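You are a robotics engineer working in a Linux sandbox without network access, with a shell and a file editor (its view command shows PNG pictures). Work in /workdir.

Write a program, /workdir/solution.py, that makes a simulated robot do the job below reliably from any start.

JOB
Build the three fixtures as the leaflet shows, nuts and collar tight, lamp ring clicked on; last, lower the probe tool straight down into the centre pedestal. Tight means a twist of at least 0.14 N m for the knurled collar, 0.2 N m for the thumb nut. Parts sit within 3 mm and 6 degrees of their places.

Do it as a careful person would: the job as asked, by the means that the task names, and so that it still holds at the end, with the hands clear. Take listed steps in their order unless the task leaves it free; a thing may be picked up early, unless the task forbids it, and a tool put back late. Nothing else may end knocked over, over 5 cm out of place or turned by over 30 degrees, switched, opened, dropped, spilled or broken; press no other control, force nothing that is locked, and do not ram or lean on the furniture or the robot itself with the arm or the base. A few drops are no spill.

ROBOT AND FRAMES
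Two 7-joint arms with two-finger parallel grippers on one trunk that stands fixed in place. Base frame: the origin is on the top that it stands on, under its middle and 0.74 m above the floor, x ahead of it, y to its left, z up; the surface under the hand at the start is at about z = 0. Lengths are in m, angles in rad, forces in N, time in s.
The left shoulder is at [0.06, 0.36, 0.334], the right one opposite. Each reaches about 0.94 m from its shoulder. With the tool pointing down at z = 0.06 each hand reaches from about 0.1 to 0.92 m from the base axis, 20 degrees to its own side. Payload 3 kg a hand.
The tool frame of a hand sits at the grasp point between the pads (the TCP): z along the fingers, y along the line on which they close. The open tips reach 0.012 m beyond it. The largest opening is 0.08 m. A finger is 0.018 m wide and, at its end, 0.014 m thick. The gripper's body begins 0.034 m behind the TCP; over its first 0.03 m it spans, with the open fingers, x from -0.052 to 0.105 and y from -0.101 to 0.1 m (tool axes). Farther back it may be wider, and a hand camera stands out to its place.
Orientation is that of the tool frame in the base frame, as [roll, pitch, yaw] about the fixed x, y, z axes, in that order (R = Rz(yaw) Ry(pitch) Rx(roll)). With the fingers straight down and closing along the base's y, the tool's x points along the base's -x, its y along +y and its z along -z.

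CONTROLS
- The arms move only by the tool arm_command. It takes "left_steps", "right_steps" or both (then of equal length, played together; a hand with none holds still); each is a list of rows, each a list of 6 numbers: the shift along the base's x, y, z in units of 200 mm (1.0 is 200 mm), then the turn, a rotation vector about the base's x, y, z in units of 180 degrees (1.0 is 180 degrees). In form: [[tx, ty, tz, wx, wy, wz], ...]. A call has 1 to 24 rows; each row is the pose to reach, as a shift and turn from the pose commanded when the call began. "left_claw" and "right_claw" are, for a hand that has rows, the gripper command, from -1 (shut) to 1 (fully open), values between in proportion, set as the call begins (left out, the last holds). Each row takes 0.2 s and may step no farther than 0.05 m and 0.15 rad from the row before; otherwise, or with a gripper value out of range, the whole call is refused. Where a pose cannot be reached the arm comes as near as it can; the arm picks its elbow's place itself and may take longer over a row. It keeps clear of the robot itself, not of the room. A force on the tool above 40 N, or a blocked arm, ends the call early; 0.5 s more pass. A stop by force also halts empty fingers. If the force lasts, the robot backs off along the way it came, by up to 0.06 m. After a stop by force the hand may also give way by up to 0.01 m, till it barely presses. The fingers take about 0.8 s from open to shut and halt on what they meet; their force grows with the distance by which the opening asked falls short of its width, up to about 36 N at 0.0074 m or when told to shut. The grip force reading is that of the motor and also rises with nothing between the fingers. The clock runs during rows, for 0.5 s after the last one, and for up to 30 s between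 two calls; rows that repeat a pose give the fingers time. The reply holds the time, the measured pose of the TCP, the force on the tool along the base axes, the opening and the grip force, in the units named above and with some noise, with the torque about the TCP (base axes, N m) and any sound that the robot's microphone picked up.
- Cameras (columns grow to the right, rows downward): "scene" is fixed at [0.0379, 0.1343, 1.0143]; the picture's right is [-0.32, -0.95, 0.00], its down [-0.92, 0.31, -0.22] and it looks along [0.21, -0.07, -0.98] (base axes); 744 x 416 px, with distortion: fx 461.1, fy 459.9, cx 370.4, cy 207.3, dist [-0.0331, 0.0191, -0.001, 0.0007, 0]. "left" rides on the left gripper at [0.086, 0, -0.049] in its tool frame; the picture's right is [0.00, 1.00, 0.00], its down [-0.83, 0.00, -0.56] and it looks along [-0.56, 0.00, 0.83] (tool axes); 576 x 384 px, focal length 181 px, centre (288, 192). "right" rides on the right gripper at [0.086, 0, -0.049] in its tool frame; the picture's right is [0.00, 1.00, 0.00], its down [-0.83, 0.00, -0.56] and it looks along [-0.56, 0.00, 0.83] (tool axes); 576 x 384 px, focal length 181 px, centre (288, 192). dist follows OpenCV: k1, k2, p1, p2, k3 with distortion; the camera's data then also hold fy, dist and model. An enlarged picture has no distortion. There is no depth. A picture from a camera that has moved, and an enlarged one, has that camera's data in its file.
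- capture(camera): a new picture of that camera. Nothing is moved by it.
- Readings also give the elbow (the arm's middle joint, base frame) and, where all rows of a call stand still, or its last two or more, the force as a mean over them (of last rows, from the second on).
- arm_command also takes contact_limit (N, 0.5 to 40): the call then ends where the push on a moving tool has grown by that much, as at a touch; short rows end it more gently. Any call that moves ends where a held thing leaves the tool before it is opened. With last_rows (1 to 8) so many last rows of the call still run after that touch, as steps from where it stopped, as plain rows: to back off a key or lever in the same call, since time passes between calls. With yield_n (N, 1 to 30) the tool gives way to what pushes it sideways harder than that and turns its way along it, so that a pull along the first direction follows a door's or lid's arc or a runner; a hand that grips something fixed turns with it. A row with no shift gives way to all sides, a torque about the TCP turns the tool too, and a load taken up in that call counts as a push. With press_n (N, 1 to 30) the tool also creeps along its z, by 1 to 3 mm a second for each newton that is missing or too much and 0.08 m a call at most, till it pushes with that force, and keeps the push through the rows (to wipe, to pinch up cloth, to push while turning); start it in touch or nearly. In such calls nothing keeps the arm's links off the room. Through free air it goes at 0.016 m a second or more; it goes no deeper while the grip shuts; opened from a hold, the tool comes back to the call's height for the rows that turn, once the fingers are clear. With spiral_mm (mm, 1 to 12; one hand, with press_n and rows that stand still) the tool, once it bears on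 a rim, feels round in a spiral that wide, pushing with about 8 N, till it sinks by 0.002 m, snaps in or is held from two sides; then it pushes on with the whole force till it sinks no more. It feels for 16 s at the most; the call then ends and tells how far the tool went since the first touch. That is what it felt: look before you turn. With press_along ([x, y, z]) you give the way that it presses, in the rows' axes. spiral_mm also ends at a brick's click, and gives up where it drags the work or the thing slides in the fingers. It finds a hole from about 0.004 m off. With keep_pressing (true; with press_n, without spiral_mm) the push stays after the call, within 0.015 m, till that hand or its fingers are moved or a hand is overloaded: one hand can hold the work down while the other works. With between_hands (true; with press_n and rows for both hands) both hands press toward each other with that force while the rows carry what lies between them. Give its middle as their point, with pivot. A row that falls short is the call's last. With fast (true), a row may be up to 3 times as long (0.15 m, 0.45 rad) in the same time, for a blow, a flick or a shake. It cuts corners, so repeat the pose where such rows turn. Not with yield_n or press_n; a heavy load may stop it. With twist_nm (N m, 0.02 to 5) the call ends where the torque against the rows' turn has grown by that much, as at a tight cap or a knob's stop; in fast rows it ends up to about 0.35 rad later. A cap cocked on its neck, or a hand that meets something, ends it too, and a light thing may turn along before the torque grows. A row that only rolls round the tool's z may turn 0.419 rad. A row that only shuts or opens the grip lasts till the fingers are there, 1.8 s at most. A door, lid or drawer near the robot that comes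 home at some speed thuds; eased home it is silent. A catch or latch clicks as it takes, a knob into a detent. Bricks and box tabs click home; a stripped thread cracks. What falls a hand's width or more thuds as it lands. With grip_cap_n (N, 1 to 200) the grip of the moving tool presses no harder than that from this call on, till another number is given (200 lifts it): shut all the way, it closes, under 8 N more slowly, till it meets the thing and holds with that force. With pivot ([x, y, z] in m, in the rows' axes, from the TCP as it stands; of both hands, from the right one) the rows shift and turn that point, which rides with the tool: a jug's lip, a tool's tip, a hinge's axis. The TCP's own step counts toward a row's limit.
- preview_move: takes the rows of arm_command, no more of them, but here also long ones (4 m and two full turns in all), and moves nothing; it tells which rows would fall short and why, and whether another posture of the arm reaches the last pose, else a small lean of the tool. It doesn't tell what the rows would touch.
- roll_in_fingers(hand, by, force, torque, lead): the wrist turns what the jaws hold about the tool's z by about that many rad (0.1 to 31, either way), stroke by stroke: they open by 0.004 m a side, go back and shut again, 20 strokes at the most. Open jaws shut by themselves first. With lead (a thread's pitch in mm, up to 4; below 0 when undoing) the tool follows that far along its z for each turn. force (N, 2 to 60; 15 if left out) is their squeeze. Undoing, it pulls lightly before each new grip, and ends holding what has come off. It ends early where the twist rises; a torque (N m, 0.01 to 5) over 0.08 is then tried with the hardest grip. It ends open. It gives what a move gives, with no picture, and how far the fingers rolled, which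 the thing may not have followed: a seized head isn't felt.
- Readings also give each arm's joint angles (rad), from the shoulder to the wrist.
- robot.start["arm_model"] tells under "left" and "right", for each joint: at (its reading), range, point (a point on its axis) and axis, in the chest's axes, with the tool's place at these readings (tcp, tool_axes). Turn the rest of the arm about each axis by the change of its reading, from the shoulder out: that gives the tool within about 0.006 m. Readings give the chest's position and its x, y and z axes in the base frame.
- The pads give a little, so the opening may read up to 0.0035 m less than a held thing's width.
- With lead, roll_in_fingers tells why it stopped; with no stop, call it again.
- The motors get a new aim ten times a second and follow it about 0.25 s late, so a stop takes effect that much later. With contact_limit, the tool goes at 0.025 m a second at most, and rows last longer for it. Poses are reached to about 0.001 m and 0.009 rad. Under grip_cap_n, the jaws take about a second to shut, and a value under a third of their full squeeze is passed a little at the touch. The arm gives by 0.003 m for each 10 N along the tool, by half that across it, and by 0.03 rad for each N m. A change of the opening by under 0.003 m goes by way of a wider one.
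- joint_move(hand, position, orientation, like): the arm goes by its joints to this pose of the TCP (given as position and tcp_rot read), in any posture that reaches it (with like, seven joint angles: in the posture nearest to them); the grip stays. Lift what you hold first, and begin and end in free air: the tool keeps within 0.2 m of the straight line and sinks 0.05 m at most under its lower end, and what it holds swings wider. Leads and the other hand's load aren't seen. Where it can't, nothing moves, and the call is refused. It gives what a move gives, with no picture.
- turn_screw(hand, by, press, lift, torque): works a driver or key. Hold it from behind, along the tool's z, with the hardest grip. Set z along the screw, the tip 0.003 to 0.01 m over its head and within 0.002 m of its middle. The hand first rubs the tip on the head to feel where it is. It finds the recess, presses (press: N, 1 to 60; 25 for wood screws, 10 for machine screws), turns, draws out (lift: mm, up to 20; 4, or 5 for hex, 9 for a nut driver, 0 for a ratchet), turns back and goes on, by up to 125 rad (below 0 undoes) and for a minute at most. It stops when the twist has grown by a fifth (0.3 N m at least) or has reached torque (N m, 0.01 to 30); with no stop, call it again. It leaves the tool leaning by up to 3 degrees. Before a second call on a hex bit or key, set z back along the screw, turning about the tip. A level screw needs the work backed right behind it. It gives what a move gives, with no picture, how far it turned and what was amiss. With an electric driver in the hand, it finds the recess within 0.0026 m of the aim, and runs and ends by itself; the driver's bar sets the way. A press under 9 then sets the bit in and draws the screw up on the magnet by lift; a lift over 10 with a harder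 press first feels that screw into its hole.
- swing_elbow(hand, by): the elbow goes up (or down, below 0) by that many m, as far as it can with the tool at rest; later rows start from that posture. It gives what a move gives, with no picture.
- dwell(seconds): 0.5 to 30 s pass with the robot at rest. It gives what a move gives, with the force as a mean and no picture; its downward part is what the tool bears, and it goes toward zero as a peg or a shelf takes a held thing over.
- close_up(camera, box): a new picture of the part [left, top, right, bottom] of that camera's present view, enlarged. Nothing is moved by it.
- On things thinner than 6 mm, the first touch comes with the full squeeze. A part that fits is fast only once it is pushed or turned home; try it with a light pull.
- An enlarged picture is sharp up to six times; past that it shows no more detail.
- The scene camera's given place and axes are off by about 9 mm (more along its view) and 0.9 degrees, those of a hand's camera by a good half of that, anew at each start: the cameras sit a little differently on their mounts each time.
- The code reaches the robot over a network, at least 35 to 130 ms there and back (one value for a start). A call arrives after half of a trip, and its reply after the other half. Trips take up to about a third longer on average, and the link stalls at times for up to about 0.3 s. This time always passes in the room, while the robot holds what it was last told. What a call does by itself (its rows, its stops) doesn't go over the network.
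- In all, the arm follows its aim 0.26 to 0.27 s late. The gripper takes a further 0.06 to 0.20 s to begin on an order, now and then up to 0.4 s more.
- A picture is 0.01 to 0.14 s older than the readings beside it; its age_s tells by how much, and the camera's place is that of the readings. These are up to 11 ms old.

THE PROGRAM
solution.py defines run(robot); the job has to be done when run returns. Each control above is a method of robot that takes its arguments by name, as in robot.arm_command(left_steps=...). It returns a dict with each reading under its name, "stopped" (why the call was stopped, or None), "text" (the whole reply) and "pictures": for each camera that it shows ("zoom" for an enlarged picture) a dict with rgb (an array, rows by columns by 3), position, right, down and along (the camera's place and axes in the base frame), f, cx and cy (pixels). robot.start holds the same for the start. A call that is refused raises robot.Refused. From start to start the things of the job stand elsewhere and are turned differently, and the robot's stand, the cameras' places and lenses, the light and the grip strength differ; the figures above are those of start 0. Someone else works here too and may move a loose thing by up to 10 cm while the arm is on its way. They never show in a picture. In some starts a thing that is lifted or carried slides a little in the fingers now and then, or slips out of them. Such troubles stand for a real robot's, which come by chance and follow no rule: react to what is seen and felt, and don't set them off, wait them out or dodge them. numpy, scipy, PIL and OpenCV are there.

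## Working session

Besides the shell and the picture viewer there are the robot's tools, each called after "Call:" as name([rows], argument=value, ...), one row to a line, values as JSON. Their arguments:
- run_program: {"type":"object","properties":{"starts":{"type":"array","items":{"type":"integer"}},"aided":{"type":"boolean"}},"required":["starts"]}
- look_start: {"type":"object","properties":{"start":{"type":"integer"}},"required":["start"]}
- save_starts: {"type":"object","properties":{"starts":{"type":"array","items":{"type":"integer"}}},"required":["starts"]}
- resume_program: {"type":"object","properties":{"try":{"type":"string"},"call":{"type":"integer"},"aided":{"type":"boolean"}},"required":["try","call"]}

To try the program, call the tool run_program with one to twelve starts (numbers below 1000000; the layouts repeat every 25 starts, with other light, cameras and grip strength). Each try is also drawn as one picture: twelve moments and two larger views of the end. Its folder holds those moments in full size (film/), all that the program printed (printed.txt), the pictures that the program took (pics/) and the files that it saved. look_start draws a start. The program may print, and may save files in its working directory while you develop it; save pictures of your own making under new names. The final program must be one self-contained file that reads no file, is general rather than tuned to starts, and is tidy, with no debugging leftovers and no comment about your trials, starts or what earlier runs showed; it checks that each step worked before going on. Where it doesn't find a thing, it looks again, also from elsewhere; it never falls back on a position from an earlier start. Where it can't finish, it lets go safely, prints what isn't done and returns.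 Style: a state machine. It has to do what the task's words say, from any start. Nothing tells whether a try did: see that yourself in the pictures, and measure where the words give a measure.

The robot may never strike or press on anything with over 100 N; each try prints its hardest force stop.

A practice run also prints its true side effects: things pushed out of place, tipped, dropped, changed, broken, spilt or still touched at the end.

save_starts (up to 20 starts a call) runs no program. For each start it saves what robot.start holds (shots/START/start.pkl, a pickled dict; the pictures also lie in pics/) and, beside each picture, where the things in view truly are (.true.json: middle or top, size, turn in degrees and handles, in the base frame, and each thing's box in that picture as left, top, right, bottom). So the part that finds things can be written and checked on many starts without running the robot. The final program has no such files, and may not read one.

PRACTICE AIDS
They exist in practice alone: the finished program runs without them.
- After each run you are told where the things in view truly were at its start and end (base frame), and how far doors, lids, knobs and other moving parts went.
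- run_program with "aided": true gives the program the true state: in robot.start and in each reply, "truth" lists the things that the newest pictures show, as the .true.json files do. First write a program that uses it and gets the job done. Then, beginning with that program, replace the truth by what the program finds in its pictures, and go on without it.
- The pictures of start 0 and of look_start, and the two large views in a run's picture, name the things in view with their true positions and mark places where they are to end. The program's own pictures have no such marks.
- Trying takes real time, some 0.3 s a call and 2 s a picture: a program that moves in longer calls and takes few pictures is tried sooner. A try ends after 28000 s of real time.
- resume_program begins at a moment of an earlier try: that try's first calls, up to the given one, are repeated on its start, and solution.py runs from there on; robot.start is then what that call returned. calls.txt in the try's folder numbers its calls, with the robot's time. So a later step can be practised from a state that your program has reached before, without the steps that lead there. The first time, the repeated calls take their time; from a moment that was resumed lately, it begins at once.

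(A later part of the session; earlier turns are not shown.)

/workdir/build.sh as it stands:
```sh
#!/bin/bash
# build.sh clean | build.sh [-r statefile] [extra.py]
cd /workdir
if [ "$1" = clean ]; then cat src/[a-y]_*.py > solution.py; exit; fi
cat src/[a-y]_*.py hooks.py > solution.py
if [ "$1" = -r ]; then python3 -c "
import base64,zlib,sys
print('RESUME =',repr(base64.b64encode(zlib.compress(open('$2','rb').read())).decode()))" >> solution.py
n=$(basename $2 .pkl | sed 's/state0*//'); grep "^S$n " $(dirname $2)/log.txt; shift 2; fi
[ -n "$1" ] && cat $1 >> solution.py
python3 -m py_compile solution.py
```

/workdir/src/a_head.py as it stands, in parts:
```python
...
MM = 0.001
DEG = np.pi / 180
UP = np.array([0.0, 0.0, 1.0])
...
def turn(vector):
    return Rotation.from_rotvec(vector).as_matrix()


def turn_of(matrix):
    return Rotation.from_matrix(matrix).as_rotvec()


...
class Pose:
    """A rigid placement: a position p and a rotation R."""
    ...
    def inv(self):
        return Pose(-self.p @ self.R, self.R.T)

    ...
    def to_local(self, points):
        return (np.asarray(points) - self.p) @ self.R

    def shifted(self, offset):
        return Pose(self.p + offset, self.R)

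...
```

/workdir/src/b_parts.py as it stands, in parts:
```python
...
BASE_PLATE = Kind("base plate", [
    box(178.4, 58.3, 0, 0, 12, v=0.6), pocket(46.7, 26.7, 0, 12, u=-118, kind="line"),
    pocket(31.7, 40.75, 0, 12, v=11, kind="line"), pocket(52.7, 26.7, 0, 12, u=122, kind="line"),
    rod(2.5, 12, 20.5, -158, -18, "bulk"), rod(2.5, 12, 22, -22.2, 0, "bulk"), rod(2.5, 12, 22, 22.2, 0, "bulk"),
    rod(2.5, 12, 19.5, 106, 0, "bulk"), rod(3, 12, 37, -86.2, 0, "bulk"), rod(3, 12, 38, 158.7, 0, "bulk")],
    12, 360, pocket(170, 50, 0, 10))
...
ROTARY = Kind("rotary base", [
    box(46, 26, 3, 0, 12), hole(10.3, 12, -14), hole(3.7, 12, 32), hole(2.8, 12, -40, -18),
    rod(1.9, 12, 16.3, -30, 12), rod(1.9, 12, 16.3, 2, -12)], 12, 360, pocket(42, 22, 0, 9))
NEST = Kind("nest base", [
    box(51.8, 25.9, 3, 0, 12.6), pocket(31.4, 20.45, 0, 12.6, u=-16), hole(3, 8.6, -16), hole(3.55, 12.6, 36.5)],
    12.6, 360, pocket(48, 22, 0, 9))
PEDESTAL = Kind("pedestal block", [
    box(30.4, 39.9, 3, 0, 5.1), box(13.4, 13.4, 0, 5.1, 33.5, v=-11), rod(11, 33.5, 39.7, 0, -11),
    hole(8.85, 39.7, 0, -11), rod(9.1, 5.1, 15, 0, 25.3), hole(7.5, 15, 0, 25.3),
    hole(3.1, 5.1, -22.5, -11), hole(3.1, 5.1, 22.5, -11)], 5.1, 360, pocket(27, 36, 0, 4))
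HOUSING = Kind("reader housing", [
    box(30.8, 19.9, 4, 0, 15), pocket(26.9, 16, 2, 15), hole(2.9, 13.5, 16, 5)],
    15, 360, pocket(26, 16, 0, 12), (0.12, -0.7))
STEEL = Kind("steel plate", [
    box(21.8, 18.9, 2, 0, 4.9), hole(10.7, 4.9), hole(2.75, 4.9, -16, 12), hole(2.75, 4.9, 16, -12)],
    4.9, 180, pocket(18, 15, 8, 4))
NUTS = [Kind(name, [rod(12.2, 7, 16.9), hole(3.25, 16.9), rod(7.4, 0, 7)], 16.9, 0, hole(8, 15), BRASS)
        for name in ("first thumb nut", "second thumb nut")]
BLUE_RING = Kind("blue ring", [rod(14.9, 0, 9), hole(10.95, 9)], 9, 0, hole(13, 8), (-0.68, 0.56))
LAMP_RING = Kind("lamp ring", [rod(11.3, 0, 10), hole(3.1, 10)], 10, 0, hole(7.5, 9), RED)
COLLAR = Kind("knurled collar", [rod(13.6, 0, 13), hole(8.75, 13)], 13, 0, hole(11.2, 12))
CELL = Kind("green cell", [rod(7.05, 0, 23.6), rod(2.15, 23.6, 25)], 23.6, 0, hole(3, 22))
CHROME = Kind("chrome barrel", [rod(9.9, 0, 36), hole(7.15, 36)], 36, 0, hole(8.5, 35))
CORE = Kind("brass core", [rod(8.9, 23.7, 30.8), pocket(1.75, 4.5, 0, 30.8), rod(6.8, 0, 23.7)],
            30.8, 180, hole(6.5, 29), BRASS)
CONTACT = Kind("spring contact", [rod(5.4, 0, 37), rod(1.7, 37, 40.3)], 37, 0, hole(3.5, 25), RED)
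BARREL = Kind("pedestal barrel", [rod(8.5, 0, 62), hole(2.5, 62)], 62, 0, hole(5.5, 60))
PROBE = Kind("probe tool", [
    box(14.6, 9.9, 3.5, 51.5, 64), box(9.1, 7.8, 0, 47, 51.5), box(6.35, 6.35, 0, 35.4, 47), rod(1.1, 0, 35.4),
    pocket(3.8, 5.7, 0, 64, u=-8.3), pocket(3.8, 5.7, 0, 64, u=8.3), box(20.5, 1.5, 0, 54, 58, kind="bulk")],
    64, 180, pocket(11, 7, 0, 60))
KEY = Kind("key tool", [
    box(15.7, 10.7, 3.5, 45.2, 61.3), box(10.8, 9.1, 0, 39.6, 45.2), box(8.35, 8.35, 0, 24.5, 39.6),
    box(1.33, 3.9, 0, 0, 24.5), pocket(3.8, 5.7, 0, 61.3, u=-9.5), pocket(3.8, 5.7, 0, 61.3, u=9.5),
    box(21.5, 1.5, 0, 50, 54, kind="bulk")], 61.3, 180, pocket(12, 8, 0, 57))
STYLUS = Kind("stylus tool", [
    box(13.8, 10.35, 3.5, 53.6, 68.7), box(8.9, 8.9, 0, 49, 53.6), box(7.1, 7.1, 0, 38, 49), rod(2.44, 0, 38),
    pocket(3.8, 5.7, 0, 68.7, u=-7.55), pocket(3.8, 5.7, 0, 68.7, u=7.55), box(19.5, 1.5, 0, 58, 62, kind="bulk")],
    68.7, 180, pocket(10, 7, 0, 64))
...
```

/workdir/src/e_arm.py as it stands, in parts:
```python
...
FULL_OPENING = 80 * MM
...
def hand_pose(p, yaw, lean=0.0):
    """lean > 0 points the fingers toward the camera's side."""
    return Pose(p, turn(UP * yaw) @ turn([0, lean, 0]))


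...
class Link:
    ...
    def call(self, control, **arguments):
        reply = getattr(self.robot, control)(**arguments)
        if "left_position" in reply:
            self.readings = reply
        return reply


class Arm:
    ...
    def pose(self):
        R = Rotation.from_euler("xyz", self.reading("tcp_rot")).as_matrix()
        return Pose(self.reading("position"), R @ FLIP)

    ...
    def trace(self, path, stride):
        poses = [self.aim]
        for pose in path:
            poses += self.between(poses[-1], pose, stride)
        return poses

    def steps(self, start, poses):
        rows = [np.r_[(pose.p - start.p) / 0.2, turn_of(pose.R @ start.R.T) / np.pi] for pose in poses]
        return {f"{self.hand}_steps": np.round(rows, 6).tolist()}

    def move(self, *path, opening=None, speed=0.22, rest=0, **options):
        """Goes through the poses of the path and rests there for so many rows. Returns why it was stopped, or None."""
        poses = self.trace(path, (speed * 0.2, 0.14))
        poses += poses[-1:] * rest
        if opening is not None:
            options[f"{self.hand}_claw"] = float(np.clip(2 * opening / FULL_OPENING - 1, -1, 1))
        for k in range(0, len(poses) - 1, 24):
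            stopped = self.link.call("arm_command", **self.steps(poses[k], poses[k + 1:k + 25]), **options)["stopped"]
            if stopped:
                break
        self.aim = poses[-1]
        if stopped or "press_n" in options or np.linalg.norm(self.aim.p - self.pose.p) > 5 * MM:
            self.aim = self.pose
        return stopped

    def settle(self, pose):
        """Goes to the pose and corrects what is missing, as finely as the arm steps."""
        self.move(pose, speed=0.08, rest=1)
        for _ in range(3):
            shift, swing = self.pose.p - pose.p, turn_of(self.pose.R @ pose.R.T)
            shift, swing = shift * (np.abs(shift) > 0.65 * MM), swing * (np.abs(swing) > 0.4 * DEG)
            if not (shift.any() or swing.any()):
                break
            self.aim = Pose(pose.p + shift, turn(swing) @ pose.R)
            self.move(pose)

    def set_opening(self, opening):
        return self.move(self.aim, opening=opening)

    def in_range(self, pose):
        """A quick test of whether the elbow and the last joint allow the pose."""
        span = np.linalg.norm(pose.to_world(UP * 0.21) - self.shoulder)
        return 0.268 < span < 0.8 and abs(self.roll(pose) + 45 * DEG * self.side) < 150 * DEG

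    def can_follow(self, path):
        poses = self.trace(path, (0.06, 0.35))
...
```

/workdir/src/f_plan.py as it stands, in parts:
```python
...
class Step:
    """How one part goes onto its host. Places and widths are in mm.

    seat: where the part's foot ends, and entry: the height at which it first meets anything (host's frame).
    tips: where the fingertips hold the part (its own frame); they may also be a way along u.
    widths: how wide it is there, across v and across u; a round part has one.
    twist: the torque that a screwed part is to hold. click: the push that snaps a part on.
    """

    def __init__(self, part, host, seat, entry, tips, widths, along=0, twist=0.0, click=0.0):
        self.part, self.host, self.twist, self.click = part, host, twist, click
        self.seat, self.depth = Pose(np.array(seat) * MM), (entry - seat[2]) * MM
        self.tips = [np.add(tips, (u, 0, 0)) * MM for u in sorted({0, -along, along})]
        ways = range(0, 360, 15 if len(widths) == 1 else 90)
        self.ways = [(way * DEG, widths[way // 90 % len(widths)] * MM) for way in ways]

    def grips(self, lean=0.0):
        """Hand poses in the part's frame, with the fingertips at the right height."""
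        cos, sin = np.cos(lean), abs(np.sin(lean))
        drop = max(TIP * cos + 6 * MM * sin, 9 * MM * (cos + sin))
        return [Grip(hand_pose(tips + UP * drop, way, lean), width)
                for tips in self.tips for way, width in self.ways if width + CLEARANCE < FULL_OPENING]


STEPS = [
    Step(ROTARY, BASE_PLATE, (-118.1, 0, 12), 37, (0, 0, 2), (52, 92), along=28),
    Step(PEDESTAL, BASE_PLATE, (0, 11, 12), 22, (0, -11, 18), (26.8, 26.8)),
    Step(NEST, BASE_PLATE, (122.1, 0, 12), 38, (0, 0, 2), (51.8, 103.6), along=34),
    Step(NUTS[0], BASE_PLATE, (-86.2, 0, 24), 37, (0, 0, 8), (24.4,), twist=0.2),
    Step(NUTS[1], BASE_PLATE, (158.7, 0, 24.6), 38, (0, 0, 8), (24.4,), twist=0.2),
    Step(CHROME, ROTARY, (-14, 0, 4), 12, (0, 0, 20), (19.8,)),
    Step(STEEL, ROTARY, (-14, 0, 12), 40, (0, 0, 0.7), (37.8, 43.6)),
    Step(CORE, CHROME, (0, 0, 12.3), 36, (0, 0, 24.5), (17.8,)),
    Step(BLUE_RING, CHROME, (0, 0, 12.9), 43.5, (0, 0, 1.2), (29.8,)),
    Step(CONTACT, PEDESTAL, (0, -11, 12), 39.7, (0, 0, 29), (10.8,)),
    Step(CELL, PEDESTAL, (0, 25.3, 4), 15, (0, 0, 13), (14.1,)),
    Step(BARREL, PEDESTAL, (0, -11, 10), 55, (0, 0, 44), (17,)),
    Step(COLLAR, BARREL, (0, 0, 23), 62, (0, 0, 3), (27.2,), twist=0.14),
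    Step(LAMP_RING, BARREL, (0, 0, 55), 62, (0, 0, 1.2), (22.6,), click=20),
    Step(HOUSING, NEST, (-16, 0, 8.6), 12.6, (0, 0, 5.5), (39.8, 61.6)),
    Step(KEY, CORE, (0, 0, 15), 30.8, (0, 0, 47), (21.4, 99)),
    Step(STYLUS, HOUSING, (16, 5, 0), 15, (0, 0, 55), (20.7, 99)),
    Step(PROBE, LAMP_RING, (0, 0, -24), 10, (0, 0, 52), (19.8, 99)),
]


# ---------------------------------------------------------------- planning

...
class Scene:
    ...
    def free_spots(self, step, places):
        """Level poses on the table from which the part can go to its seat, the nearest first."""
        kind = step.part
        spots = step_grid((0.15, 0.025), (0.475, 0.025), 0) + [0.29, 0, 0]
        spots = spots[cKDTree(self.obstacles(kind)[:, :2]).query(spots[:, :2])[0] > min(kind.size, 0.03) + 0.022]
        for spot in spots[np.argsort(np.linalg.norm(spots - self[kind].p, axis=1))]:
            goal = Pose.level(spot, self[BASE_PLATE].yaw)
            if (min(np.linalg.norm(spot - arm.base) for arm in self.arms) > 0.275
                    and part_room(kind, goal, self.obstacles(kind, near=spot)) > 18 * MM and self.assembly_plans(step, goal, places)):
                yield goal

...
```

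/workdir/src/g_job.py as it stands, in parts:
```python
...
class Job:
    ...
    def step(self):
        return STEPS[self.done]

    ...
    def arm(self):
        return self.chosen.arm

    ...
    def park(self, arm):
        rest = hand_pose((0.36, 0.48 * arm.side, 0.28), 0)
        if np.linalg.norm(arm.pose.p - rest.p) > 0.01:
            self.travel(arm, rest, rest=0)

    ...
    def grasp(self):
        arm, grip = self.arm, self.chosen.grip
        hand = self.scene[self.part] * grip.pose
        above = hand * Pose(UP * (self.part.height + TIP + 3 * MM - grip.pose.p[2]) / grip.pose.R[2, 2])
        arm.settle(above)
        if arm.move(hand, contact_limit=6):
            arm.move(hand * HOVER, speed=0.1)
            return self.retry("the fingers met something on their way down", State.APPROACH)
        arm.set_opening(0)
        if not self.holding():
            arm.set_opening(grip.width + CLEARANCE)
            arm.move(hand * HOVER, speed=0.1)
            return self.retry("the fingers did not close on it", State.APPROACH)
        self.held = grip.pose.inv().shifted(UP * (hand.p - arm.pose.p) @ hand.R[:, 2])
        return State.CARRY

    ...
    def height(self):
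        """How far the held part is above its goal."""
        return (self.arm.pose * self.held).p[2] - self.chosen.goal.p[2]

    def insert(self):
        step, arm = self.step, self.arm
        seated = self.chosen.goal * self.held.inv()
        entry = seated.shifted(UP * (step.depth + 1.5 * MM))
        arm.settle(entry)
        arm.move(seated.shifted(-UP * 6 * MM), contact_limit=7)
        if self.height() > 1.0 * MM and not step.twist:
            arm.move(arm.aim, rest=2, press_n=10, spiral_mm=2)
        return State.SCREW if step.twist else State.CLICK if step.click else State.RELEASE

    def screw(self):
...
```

View /workdir/v/a.png

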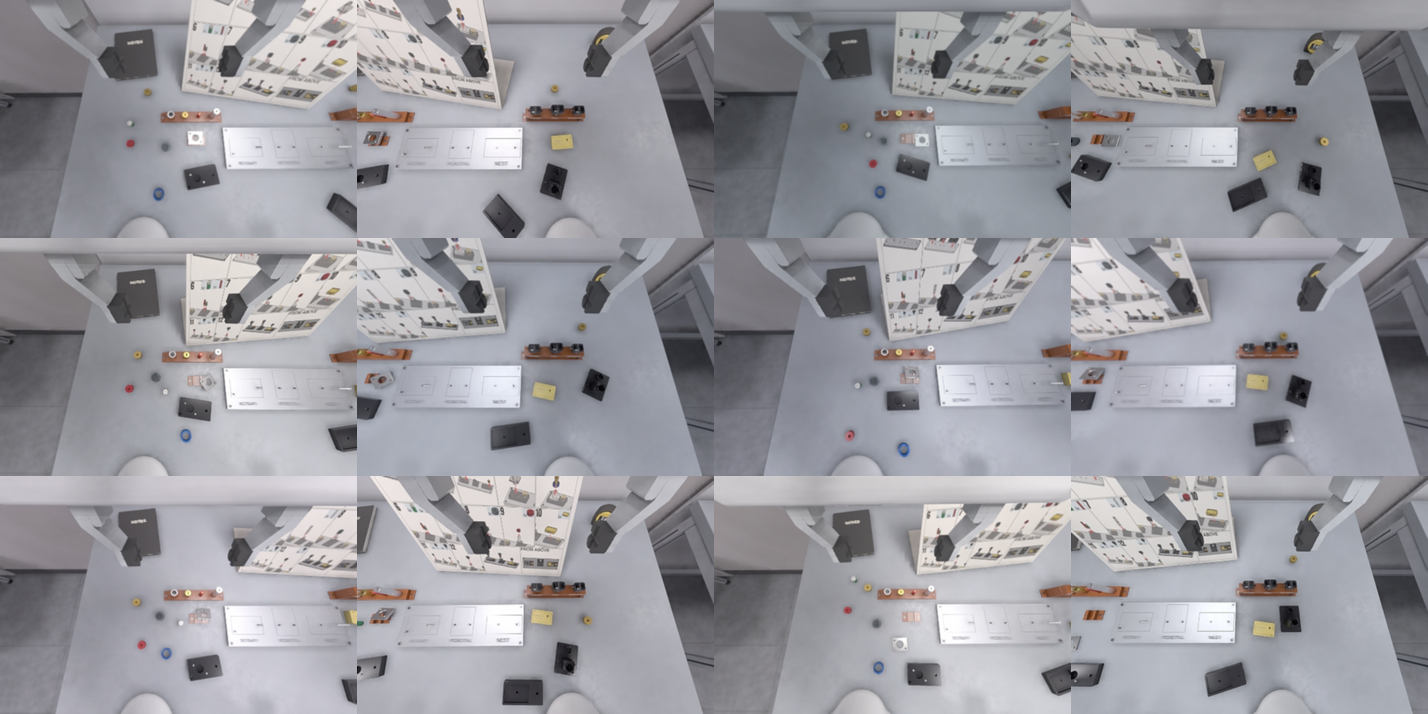

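```bash
cd /workdir; python3 - <<'E'
s=open('src/e_arm.py').read()
old=s[s.index("    def move(self"):s.index("    def set_opening")]
new='''    def move(self, *path, opening=None, speed=0.22, rest=0, **options):
        """Goes through the poses of the path and rests there for so many rows. Returns why it was stopped, or None."""
        poses = self.trace(path, (speed * 0.2, 0.14))
        poses += poses[-1:] * rest
        if opening is not None:
            options[f"{self.hand}_claw"] = float(np.clip(2 * opening / FULL_OPENING - 1, -1, 1))
        for k in range(0, len(poses) - 1, 24):
            stopped = self.link.call("arm_command", **self.steps(poses[k], poses[k + 1:k + 25]), **options)["stopped"]
            if stopped:
                break
        self.aim, way = poses[-1], poses[-1].p - poses[0].p
        if stopped and "contact_limit" in options:
            self.aim = self.aim.shifted(way * ((self.pose.p - self.aim.p) @ way) / (way @ way))
        if "press_n" in options or np.linalg.norm(self.aim.p - self.pose.p) > 5 * MM:
            self.aim = self.pose
        return stopped

    def ease(self, pose, rest=0, **options):
        """Comes to the pose along the fingers in shrinking steps, which the arm follows more exactly."""
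        gap = np.linalg.norm(pose.p - self.aim.p)
        return self.move(*[pose * Pose(UP * back * MM) for back in (20, 9, 4, 1.5, 0) if back * MM < max(gap - MM, 5 * MM)],
                         rest=rest, **options)

    def settle(self, pose):
        """Eases to the pose and works off what is missing, as finely as the arm steps."""
        self.ease(pose)
        raised = pose * Pose(UP * 2 * MM)
        for share in (0.3, 0.6, 0.6):
            miss, swing = self.pose.p - pose.p, turn_of(self.pose.R @ pose.R.T)
            if np.abs(miss).max() < 0.75 * MM and np.abs(swing).max() < 0.5 * DEG:
                break
            self.aim = Pose(pose.p + share * miss, turn(share * swing) @ pose.R)
            self.move(raised, pose, raised, pose)

'''
s=s.replace(old,new).replace("0.268 < span","0.283 < span")
open('src/e_arm.py','w').write(s)

s=open('src/f_plan.py').read()
old=s[s.index("STEPS = ["):s.index("# ---------------------------------------------------------------- planning")]
new='''STEPS = [
    Step(ROTARY, BASE_PLATE, (-118.2, 0, 12), 37, (0, 0, 2), (52, 92), along=28),
    Step(PEDESTAL, BASE_PLATE, (0, 11, 12), 22, (0, -11, 18), (27.2, 27.2)),
    Step(NEST, BASE_PLATE, (122, 0, 11.7), 38, (0, 0, 2), (51.8, 103.6), along=34),
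    Step(NUTS[0], BASE_PLATE, (-86.2, 0, 24), 37, (0, 0, 8), (24.4,), thread=6, twist=0.2),
    Step(NUTS[1], BASE_PLATE, (158.7, 0, 24.4), 38, (0, 0, 8), (24.4,), thread=6, twist=0.2),
    Step(CHROME, ROTARY, (-14, 0, 4.2), 12, (0, 0, 20), (19.8,)),
    Step(STEEL, ROTARY, (-14, 0, 12), 40, (0, 0, 0.7), (37.8, 43.6)),
    Step(CORE, CHROME, (0, 0, 13), 36, (0, 0, 24.5), (17.6,)),
    Step(BLUE_RING, CHROME, (0, 0, 12.9), 44, (0, 0, 1.2), (29.8,)),
    Step(CONTACT, PEDESTAL, (0, -11, 10), 39.7, (0, 0, 31), (10.6,)),
    Step(CELL, PEDESTAL, (0, 25.3, 6.3), 15, (0, 0, 13), (14.1,)),
    Step(BARREL, PEDESTAL, (0, -11, 19.7), 50.5, (0, 0, 44), (17,)),
    Step(COLLAR, BARREL, (0, 0, 13.8), 62, (0, 0, 6), (27.2,), thread=4, twist=0.14),
    Step(LAMP_RING, BARREL, (0, 0, 55), 62, (0, 0, 1.2), (22.6,), click=20),
    Step(HOUSING, NEST, (-16, 0, 8.6), 12.6, (0, 0, 5.5), (39.8, 61.6)),
    Step(KEY, CORE, (0, 0, 15), 30.8, (0, 0, 47), (21.4, 99)),
    Step(STYLUS, HOUSING, (16, 5, 0), 15, (0, 0, 55), (20.7, 99)),
    Step(PROBE, LAMP_RING, (0, 0, -24), 10, (0, 0, 52), (19.8, 99)),
]


'''
s=s.replace(old,new)
s=s.replace("along=0, twist=0.0, click=0.0):\n        self.part, self.host, self.twist, self.click = part, host, twist, click","along=0, thread=0, twist=0.0, click=0.0):\n        self.part, self.host, self.thread, self.twist, self.click = part, host, thread * MM, twist, click")
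s=s.replace("twist: the torque that a screwed part is to hold. click:","thread: how far a screwed part is screwed down, and twist: the torque that it is to hold.\n    click:")
s=s.replace("for arm in self.arms) > 0.275","for arm in self.arms) > 0.29")
open('src/f_plan.py','w').write(s)

s=open('src/g_job.py').read()
s=s.replace("hand_pose((0.36, 0.48 * arm.side, 0.28), 0)","hand_pose((0.36, 0.64 * arm.side, 0.28), 20 * DEG * arm.side)")
s=s.replace("self.held = grip.pose.inv().shifted(UP * (hand.p - arm.pose.p) @ hand.R[:, 2])","self.held = grip.pose.inv().shifted(arm.pose.to_local(hand.p) * [1, 0, 1])")
s=s.replace('''        arm.move(seated.shifted(-UP * 6 * MM), contact_limit=7)
        if self.height() > 1.0 * MM and not step.twist:
            arm.move(arm.aim, rest=2, press_n=10, spiral_mm=2)
''','''        arm.move(seated.shifted(-UP * 6 * MM), contact_limit=7)
        for _ in range(2):
            if self.height() > step.thread + 1.5 * MM:
                arm.move(arm.aim, rest=2, press_n=10, spiral_mm=2)
''')
open('src/g_job.py','w').write(s)
E
cat > x.py <<'E'
del STEPS[3:5]
E
./build.sh x.py; sed -i 's/|preview \[lr\]"/|preview [lr]"/; s/| cut -c1/| grep -vE "cl: 6. -> [^|]*\\] *$" | cut -c1/' lg; cat lg
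```

```text
#!/bin/bash
# compact log of the newest (or given) try
d=${1:-$(ls -d runs/*_start* | tail -1)}; grep -E "^S[0-9]+ #[0-9]+ (APPROACH|RELEASE|SEARCH|GIVE|DRAG|INSPECT)|^  \*|FIT|PRINT|Trace|Error|File|preview [lr]" $d/log.txt | sed -E "s/'//g; s/contact_limit/cl/; s/ T\[[^]]*\]//; s/ real [0-9]+//" | grep -vE "cl: 6. -> [^|]*\] *$" | cut -c1-${W:-260}
```

Call:
run_program(starts=[5])

```text
start 5: the program ran to its end; ended at 150 s after 77 calls; force stops 0; side effects: none; picture: runs/020_start5/film.png
truly, at the start (base frame, m): rotary base middle [0.251, 0.222, 0.009], turned -98.0 degrees; steel plate middle [0.326, 0.18, 0.009], turned -56.0 degrees; chrome barrel middle [0.405, 0.288, 0.022], turned -90.0 degrees; blue ring middle [0.181, 0.248, 0.005], turned -110.0 degrees; brass core middle [0.405, 0.246, 0.02], turned -90.0 degrees; trial key tool middle [0.405, -0.325, 0.056], turned -90.0 degrees; pedestal block middle [0.315, -0.455, 0.02], turned -116.0 degrees; green cell middle [0.297, 0.307, 0.013], turned -64.0 degrees; spring contact middle [0.405, 0.204, 0.024], turned -90.0 degrees; pedestal barrel middle [0.405, 0.162, 0.035], turned -90.0 degrees; trial probe tool middle [0.405, -0.269, 0.047], turned -90.0 degrees; nest base middle [0.181, -0.207, 0.006], turned -82.0 degrees; reader housing middle [0.296, -0.298, 0.007], turned -102.0 degrees; trial stylus tool middle [0.405, -0.381, 0.047], turned -90.0 degrees; knurled collar middle [0.339, 0.34, 0.007], turned -97.0 degrees; lamp ring middle [0.305, 0.419, 0.005], turned -95.0 degrees
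truly, at the end (base frame, m): rotary base middle [0.31, 0.068, 0.021], turned -90.0 degrees; steel plate middle [0.326, 0.18, 0.009], turned -56.0 degrees; chrome barrel middle [0.405, 0.288, 0.022], turned -90.0 degrees; blue ring middle [0.181, 0.248, 0.005], turned -110.0 degrees; brass core middle [0.405, 0.246, 0.02], turned -90.0 degrees; trial key tool middle [0.405, -0.325, 0.056], turned -90.0 degrees; pedestal block middle [0.361, -0.471, 0.02], turned -88.0 degrees; green cell middle [0.297, 0.307, 0.013], turned -64.0 degrees; spring contact middle [0.405, 0.204, 0.024], turned -90.0 degrees; pedestal barrel middle [0.405, 0.162, 0.035], turned -90.0 degrees; nest base middle [0.181, -0.207, 0.006], turned -82.0 degrees; reader housing middle [0.296, -0.298, 0.007], turned -102.0 degrees; trial stylus tool middle [0.405, -0.381, 0.047], turned -90.0 degrees; knurled collar middle [0.339, 0.34, 0.007], turned -97.0 degrees; lamp ring middle [0.305, 0.419, 0.005], turned -95.0 degrees; thumb nut middle [0.409, 0.4, 0.009], turned -122.0 degrees
Stopped: lost: stopped in row 5 (right hand): the held thing left the tool; the commanded pose is now the measured one
Not done: pedestal block, nest base, chrome barrel, steel plate, brass core, blue ring, spring contact, green cell, pedestal barrel, knurled collar, lamp ring, reader housing, key tool, stylus tool, probe tool
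```

```bash
cd /workdir; W=220 ./lg
```

```text
S6 #40 APPROACH rotary base right grip (0.0 0.0 14.0 y180.0 t0.0) w52 goal (310.0 68.5 12.0 y-90.0 t0.0) final
  FIT1 refine rotary base sup 0.96 n306 d=[ 0.41 -0.58 -0.27] (251.0 222.6 -0.2 y-98.0 t0.1)
  FIT2 refine rotary base sup 0.57 n305 d=[ 0.41 -0.58 -0.23] (251.0 222.6 -0.2 y82.0 t0.1)
  FIT3 in_hand rotary base sup 0.95 n196 d=[ 0.17  0.12 -0.17] (310.2 69.6 52.9 y-90.3 t0.2)
  *#51 t113 r1  {cl: 7} -> (309.8 68.7 25.6 y90.3 t0.2) o51.7 F[-0.1, 0.2, -0.3] stop row 1: TOUCH
S11 #51 RELEASE rotary base height -0.10
  FIT4 refine rotary base sup 0.92 n297 d=[ 0.15 -0.37 -0.08] (310.1 68.6 11.8 y-89.8 t0.0)
S15 #55 APPROACH pedestal block right grip (0.0 -11.0 31.4 y180.0 t25.0) w27 goal (365.0 -475.0 0.0 y-90.0 t0.0) STAGE
  FIT5 refine pedestal block sup 0.85 n393 d=[ 0.83 -1.14  0.16] (314.5 -455.0 0.2 y-116.0 t0.1)
  FIT6 refine pedestal block sup 0.57 n407 d=[ 0.82 -1.22  0.16] (314.5 -455.1 0.2 y63.8 t0.0)
  *#66 t136 r1  {cl: 3} -> (355.0 -475.4 30.9 y89.9 t25.1) o27.3 F[-0.6, 0.1, 0.8] stop row 1: TOUCH
S18 #66 RELEASE pedestal block height -0.09
  FIT7 refine pedestal block sup 0.90 n398 d=[ 0.41 -0.16  0.12] (366.4 -475.6 0.0 y-90.3 t0.1)
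S21 #70 APPROACH pedestal block right grip (0.0 -11.0 30.0 y180.0 t0.0) w27 goal (321.0 -49.7 12.0 y-90.0 t0.0) final
  FIT8 refine pedestal block sup 0.91 n429 d=[0.16 0.64 0.11] (366.6 -475.0 0.1 y-90.3 t0.3)
  FIT9 refine pedestal block sup 0.50 n419 d=[0.16 0.62 0.15] (366.6 -475.0 0.2 y89.7 t0.1)
  *#77 t150 r5   -> (355.9 -475.8 140.4 y89.9 t0.3) o0.0 F[-0.4, -0.1, -0.5] stop row 5: the held thing left the tool
S24 #77 GIVE_UP pedestal block 
PRINT Stopped: lost: stopped in row 5 (right hand): the held thing left the tool; the commanded pose is now the measured one
PRINT Not done: pedestal block, nest base, chrome barrel, steel plate, brass core, blue ring, spring contact, green cell, pedestal barrel, knurled collar, lamp ring, reader housing, key tool, stylus tool, probe tool
```

```bash
cd /workdir && ls && wc -l src/*.py hooks.py x.py build.sh
```

```text
__pycache__
body.py
build.sh
cache
cal0.py
dev.py
hooks.py
kin.py
lg
lib0.py
meas.py
meas2.py
meas3.py
meas4.py
mont.py
mount0.pkl
mounts.pkl
pics
runs
shots
solution.py
src
start0
t1.py
t2.py
t3.py
t4.py
v
vis0.py
x.py
  165 src/a_head.py
   90 src/b_parts.py
  240 src/c_fit.py
  156 src/d_find.py
  181 src/e_arm.py
  191 src/f_plan.py
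  331 src/g_job.py
   99 hooks.py
    1 x.py
   11 build.sh
 1465 total
```

```bash
cd /workdir && cat src/a_head.py src/b_parts.py
```

```text
"""Builds the three fixtures of the FIXTURE ROW leaflet with two arms and their hand cameras."""
from collections import namedtuple
from copy import copy
from enum import Enum
from itertools import islice

import cv2
import numpy as np
from scipy.optimize import least_squares
from scipy.spatial import cKDTree
from scipy.spatial.transform import Rotation

MM = 0.001
DEG = np.pi / 180
UP = np.array([0.0, 0.0, 1.0])
HANDS = ("left", "right")


# ---------------------------------------------------------------- geometry

def turn(vector):
    return Rotation.from_rotvec(vector).as_matrix()


def turn_of(matrix):
    return Rotation.from_matrix(matrix).as_rotvec()


def wrap(angle, period=2 * np.pi):
    return (angle + period / 2) % period - period / 2


def unit(vector):
    return vector / np.linalg.norm(vector, axis=-1, keepdims=True)


class Pose:
    """A rigid placement: a position p and a rotation R."""

    def __init__(self, p=(0, 0, 0), R=None):
        self.p = np.array(p, float)
        self.R = np.eye(3) if R is None else R

    @staticmethod
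    def level(p, yaw):
        return Pose(p, turn(UP * yaw))

    def __mul__(self, other):
        return Pose(self.p + self.R @ other.p, self.R @ other.R)

    def inv(self):
        return Pose(-self.p @ self.R, self.R.T)

    def to_world(self, points):
        return np.asarray(points) @ self.R.T + self.p

    def to_local(self, points):
        return (np.asarray(points) - self.p) @ self.R

    def shifted(self, offset):
        return Pose(self.p + offset, self.R)

    @property
    def yaw(self):
        return np.arctan2(self.R[1, 0] - self.R[0, 1], self.R[0, 0] + self.R[1, 1])

    @property
    def tilt(self):
        return np.arccos(np.clip(self.R[2, 2], -1, 1))


class Prism:
    """An upright prism with a rounded-rectangle outline, given in mm.

    kind: "solid" has edges and hides things, "bulk" only hides things,
    "rim" is the mouth of a hole and "line" is a printed outline.
    """

    def __init__(self, kind, u, v, half_u, half_v, corner, low, high):
        self.kind = kind
        self.centre = np.array([u, v]) * MM
        self.half = np.array([half_u, half_v]) * MM
        self.corner, self.low, self.high = corner * MM, low * MM, high * MM

    def outline(self, spacing):
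        """Points round the outline and the outward normal at each."""
        a, b = self.half - self.corner
        points, normals = [], []
        for k, (su, sv) in enumerate(((1, 1), (-1, 1), (-1, -1), (1, -1))):
            if self.corner > 0.4 * MM:
                n = max(int(self.corner * np.pi / 2 / spacing), 5 if max(a, b) < 1e-6 else 1)
                angle = (k + (np.arange(n) + 0.5) / n) * np.pi / 2
                normals.append(np.c_[np.cos(angle), np.sin(angle)])
                points.append([su * a, sv * b] + self.corner * normals[-1])
            normal = np.array([(su - sv) / 2, (su + sv) / 2])
            half_side, along = (a, [1, 0]) if normal[1] else (b, [0, 1])
            n = int(2 * half_side / spacing + 0.5)
            if n:
                steps = ((np.arange(n) + 0.5) / n * 2 - 1) * half_side
                normals.append(np.tile(normal, (n, 1)))
                points.append(normal * self.half + steps[:, None] * along)
        return np.vstack(points) + self.centre, np.vstack(normals)

    def distance(self, points):
        """Signed distance of points (last axis x, y, z) from the prism."""
        q = np.abs(points[..., :2] - self.centre) - (self.half - self.corner)
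        side = np.linalg.norm(np.maximum(q, 0), axis=-1) + np.minimum(q.max(-1), 0) - self.corner
        ends = np.maximum(self.low - points[..., 2], points[..., 2] - self.high)
        return np.hypot(np.maximum(side, 0), np.maximum(ends, 0)) + np.minimum(np.maximum(side, ends), 0)


def box(half_u, half_v, corner, low, high, u=0, v=0, kind="solid"):
    return Prism(kind, u, v, half_u, half_v, corner, low, high)


def rod(radius, low, high, u=0, v=0, kind="solid"):
    return Prism(kind, u, v, radius, radius, radius, low, high)


def hole(radius, z, u=0, v=0):
    return Prism("rim", u, v, radius, radius, radius, z, z)


def pocket(half_u, half_v, corner, z, u=0, v=0, kind="rim"):
    return Prism(kind, u, v, half_u, half_v, corner, z, z)


def bodies(shape):
    return [prism for prism in shape if prism.kind in ("solid", "bulk")]


def shape_size(shape):
    """How far the shape reaches from its upright axis."""
    return max(np.linalg.norm(np.abs(p.centre) + p.half - p.corner) + p.corner for p in shape)


def moved(shape, u, z):
    """A copy of the shape, shifted by so many mm."""
    return [Prism(p.kind, p.centre[0] / MM + u, p.centre[1] / MM, *p.half / MM, p.corner / MM, p.low / MM + z, p.high / MM + z)
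            for p in shape]


def skin(shape, spacing=3 * MM):
    """Points spread over the walls and tops of a shape."""
    points = []
    for prism in bodies(shape):
        rim = prism.outline(spacing)[0]
        for z in np.linspace(prism.low, prism.high, int((prism.high - prism.low) / (8 * MM)) + 2):
            points.append(np.c_[rim, np.full(len(rim), z)])
        top = step_grid(*((half, 8 * MM) for half in prism.half), 0) + np.r_[prism.centre, prism.high]
        points.append(top[prism.distance(top) < 1e-6])
    return np.vstack(points)


def distance(shape, points):
    """Signed distance of each point from the shape."""
    return np.min([prism.distance(points) for prism in bodies(shape)], 0)


def step_grid(*ranges):
    """All combinations of the ranges, each a (limit, stride) pair or 0."""
    lines = [np.arange(-round(r[0] / r[1]), round(r[0] / r[1]) + 1) * r[1] if r else [0.0] for r in ranges]
    return np.stack(np.meshgrid(*lines, indexing="ij"), -1).reshape(-1, len(ranges))


# ---------------------------------------------------------------- the things of the job
# Sizes in mm. A thing's frame has its origin under its middle, u along the row and v away from the robot.

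class Kind:
    """What a thing looks like.

    face: the height of the outline by which it is searched for.
    period: the turn after which it looks the same (0 for a round thing).
    paint: a prism inside it, on whose outline the colour is read.
    tint: its colour against the table's, as log red/green and log blue/green.
    """

    def __init__(self, name, shape, face=0, period=360, paint=None, tint=(0, 0)):
        self.name, self.shape, self.paint, self.tint = name, shape, paint, np.array(tint)
        self.face, self.period = face * MM, period * DEG
        self.height = max(prism.high for prism in shape)
        self.size = shape_size(shape)
        self.skin = skin(shape)


RUST, BRASS, RED = (0.6, -0.38), (0.22, -0.7), (1.2, 0.08)
BASE_PLATE = Kind("base plate", [
    box(178.4, 58.3, 0, 0, 12, v=0.6), pocket(46.7, 26.7, 0, 12, u=-118, kind="line"),
    pocket(31.7, 40.75, 0, 12, v=11, kind="line"), pocket(52.7, 26.7, 0, 12, u=122, kind="line"),
    rod(2.5, 12, 20.5, -158, -18, "bulk"), rod(2.5, 12, 22, -22.2, 0, "bulk"), rod(2.5, 12, 22, 22.2, 0, "bulk"),
    rod(2.5, 12, 19.5, 106, 0, "bulk"), rod(3, 12, 37, -86.2, 0, "bulk"), rod(3, 12, 38, 158.7, 0, "bulk")],
    12, 360, pocket(170, 50, 0, 10))
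PARTS_RACK = Kind("parts rack", [box(84.5, 16.5, 0, 3, 13.5), box(98.5, 16.6, 0, 0, 3)],
                  13.5, 180, pocket(80, 13, 0, 8), RUST)
TOOL_RACK = Kind("tool rack", [box(84, 14, 0, 38.4, 49.5), box(98, 14, 0, 0, 3),
                               box(3, 14, 0, 3, 38.4, u=-81), box(3, 14, 0, 3, 38.4, u=81)],
                 49.5, 180, pocket(80, 11, 0, 42), RUST)
LEAFLET = Kind("leaflet", [box(210, 148.5, 0, -1, 0, v=148.5)])
LEAFLET_SLOPE = 62 * DEG
STAND = Kind("plate stand", [box(28, 15, 0, 0, 3), box(2, 15, 0, 3, 11, u=-11), box(2, 15, 0, 3, 11, u=11)],
             3, 180, pocket(25, 12, 0, 2), RUST)

ROTARY = Kind("rotary base", [
    box(46, 26, 3, 0, 12), hole(10.3, 12, -14), hole(3.7, 12, 32), hole(2.8, 12, -40, -18),
    rod(1.9, 12, 16.3, -30, 12), rod(1.9, 12, 16.3, 2, -12)], 12, 360, pocket(42, 22, 0, 9))
NEST = Kind("nest base", [
    box(51.8, 25.9, 3, 0, 12.6), pocket(31.4, 20.45, 0, 12.6, u=-16), hole(3, 8.6, -16), hole(3.55, 12.6, 36.5)],
    12.6, 360, pocket(48, 22, 0, 9))
PEDESTAL = Kind("pedestal block", [
    box(30.4, 39.9, 3, 0, 5.1), box(13.4, 13.4, 0, 5.1, 33.5, v=-11), rod(11, 33.5, 39.7, 0, -11),
    hole(8.85, 39.7, 0, -11), rod(9.1, 5.1, 15, 0, 25.3), hole(7.5, 15, 0, 25.3),
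    hole(3.1, 5.1, -22.5, -11), hole(3.1, 5.1, 22.5, -11)], 5.1, 360, pocket(27, 36, 0, 4))
HOUSING = Kind("reader housing", [
    box(30.8, 19.9, 4, 0, 15), pocket(26.9, 16, 2, 15), hole(2.9, 13.5, 16, 5)],
    15, 360, pocket(26, 16, 0, 12), (0.12, -0.7))
STEEL = Kind("steel plate", [
    box(21.8, 18.9, 2, 0, 4.9), hole(10.7, 4.9), hole(2.75, 4.9, -16, 12), hole(2.75, 4.9, 16, -12)],
    4.9, 180, pocket(18, 15, 8, 4))
NUTS = [Kind(name, [rod(12.2, 7, 16.9), hole(3.25, 16.9), rod(7.4, 0, 7)], 16.9, 0, hole(8, 15), BRASS)
        for name in ("first thumb nut", "second thumb nut")]
BLUE_RING = Kind("blue ring", [rod(14.9, 0, 9), hole(10.95, 9)], 9, 0, hole(13, 8), (-0.68, 0.56))
LAMP_RING = Kind("lamp ring", [rod(11.3, 0, 10), hole(3.1, 10)], 10, 0, hole(7.5, 9), RED)
COLLAR = Kind("knurled collar", [rod(13.6, 0, 13), hole(8.75, 13)], 13, 0, hole(11.2, 12))
CELL = Kind("green cell", [rod(7.05, 0, 23.6), rod(2.15, 23.6, 25)], 23.6, 0, hole(3, 22))
CHROME = Kind("chrome barrel", [rod(9.9, 0, 36), hole(7.15, 36)], 36, 0, hole(8.5, 35))
CORE = Kind("brass core", [rod(8.9, 23.7, 30.8), pocket(1.75, 4.5, 0, 30.8), rod(6.8, 0, 23.7)],
            30.8, 180, hole(6.5, 29), BRASS)
CONTACT = Kind("spring contact", [rod(5.4, 0, 37), rod(1.7, 37, 40.3)], 37, 0, hole(3.5, 25), RED)
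BARREL = Kind("pedestal barrel", [rod(8.5, 0, 62), hole(2.5, 62)], 62, 0, hole(5.5, 60))
PROBE = Kind("probe tool", [
    box(14.6, 9.9, 3.5, 51.5, 64), box(9.1, 7.8, 0, 47, 51.5), box(6.35, 6.35, 0, 35.4, 47), rod(1.1, 0, 35.4),
    pocket(3.8, 5.7, 0, 64, u=-8.3), pocket(3.8, 5.7, 0, 64, u=8.3), box(20.5, 1.5, 0, 54, 58, kind="bulk")],
    64, 180, pocket(11, 7, 0, 60))
KEY = Kind("key tool", [
    box(15.7, 10.7, 3.5, 45.2, 61.3), box(10.8, 9.1, 0, 39.6, 45.2), box(8.35, 8.35, 0, 24.5, 39.6),
    box(1.33, 3.9, 0, 0, 24.5), pocket(3.8, 5.7, 0, 61.3, u=-9.5), pocket(3.8, 5.7, 0, 61.3, u=9.5),
    box(21.5, 1.5, 0, 50, 54, kind="bulk")], 61.3, 180, pocket(12, 8, 0, 57))
STYLUS = Kind("stylus tool", [
    box(13.8, 10.35, 3.5, 53.6, 68.7), box(8.9, 8.9, 0, 49, 53.6), box(7.1, 7.1, 0, 38, 49), rod(2.44, 0, 38),
    pocket(3.8, 5.7, 0, 68.7, u=-7.55), pocket(3.8, 5.7, 0, 68.7, u=7.55), box(19.5, 1.5, 0, 58, 62, kind="bulk")],
    68.7, 180, pocket(10, 7, 0, 64))


# What each rack holds: the part, its place along the rack and the height of its foot.
SLOTS = {PARTS_RACK: ((CHROME, -63, 4), (CORE, -21, 4), (CONTACT, 21, 4), (BARREL, 63, 4)),
         TOOL_RACK: ((PROBE, -56, 14.5), (KEY, 0, 25.5), (STYLUS, 56, 12))}


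class Thing:
    """A thing of some kind and where it was last seen."""

    def __init__(self, kind, pose):
        self.kind, self.pose, self.points = kind, pose, pose.to_world(kind.skin)
```

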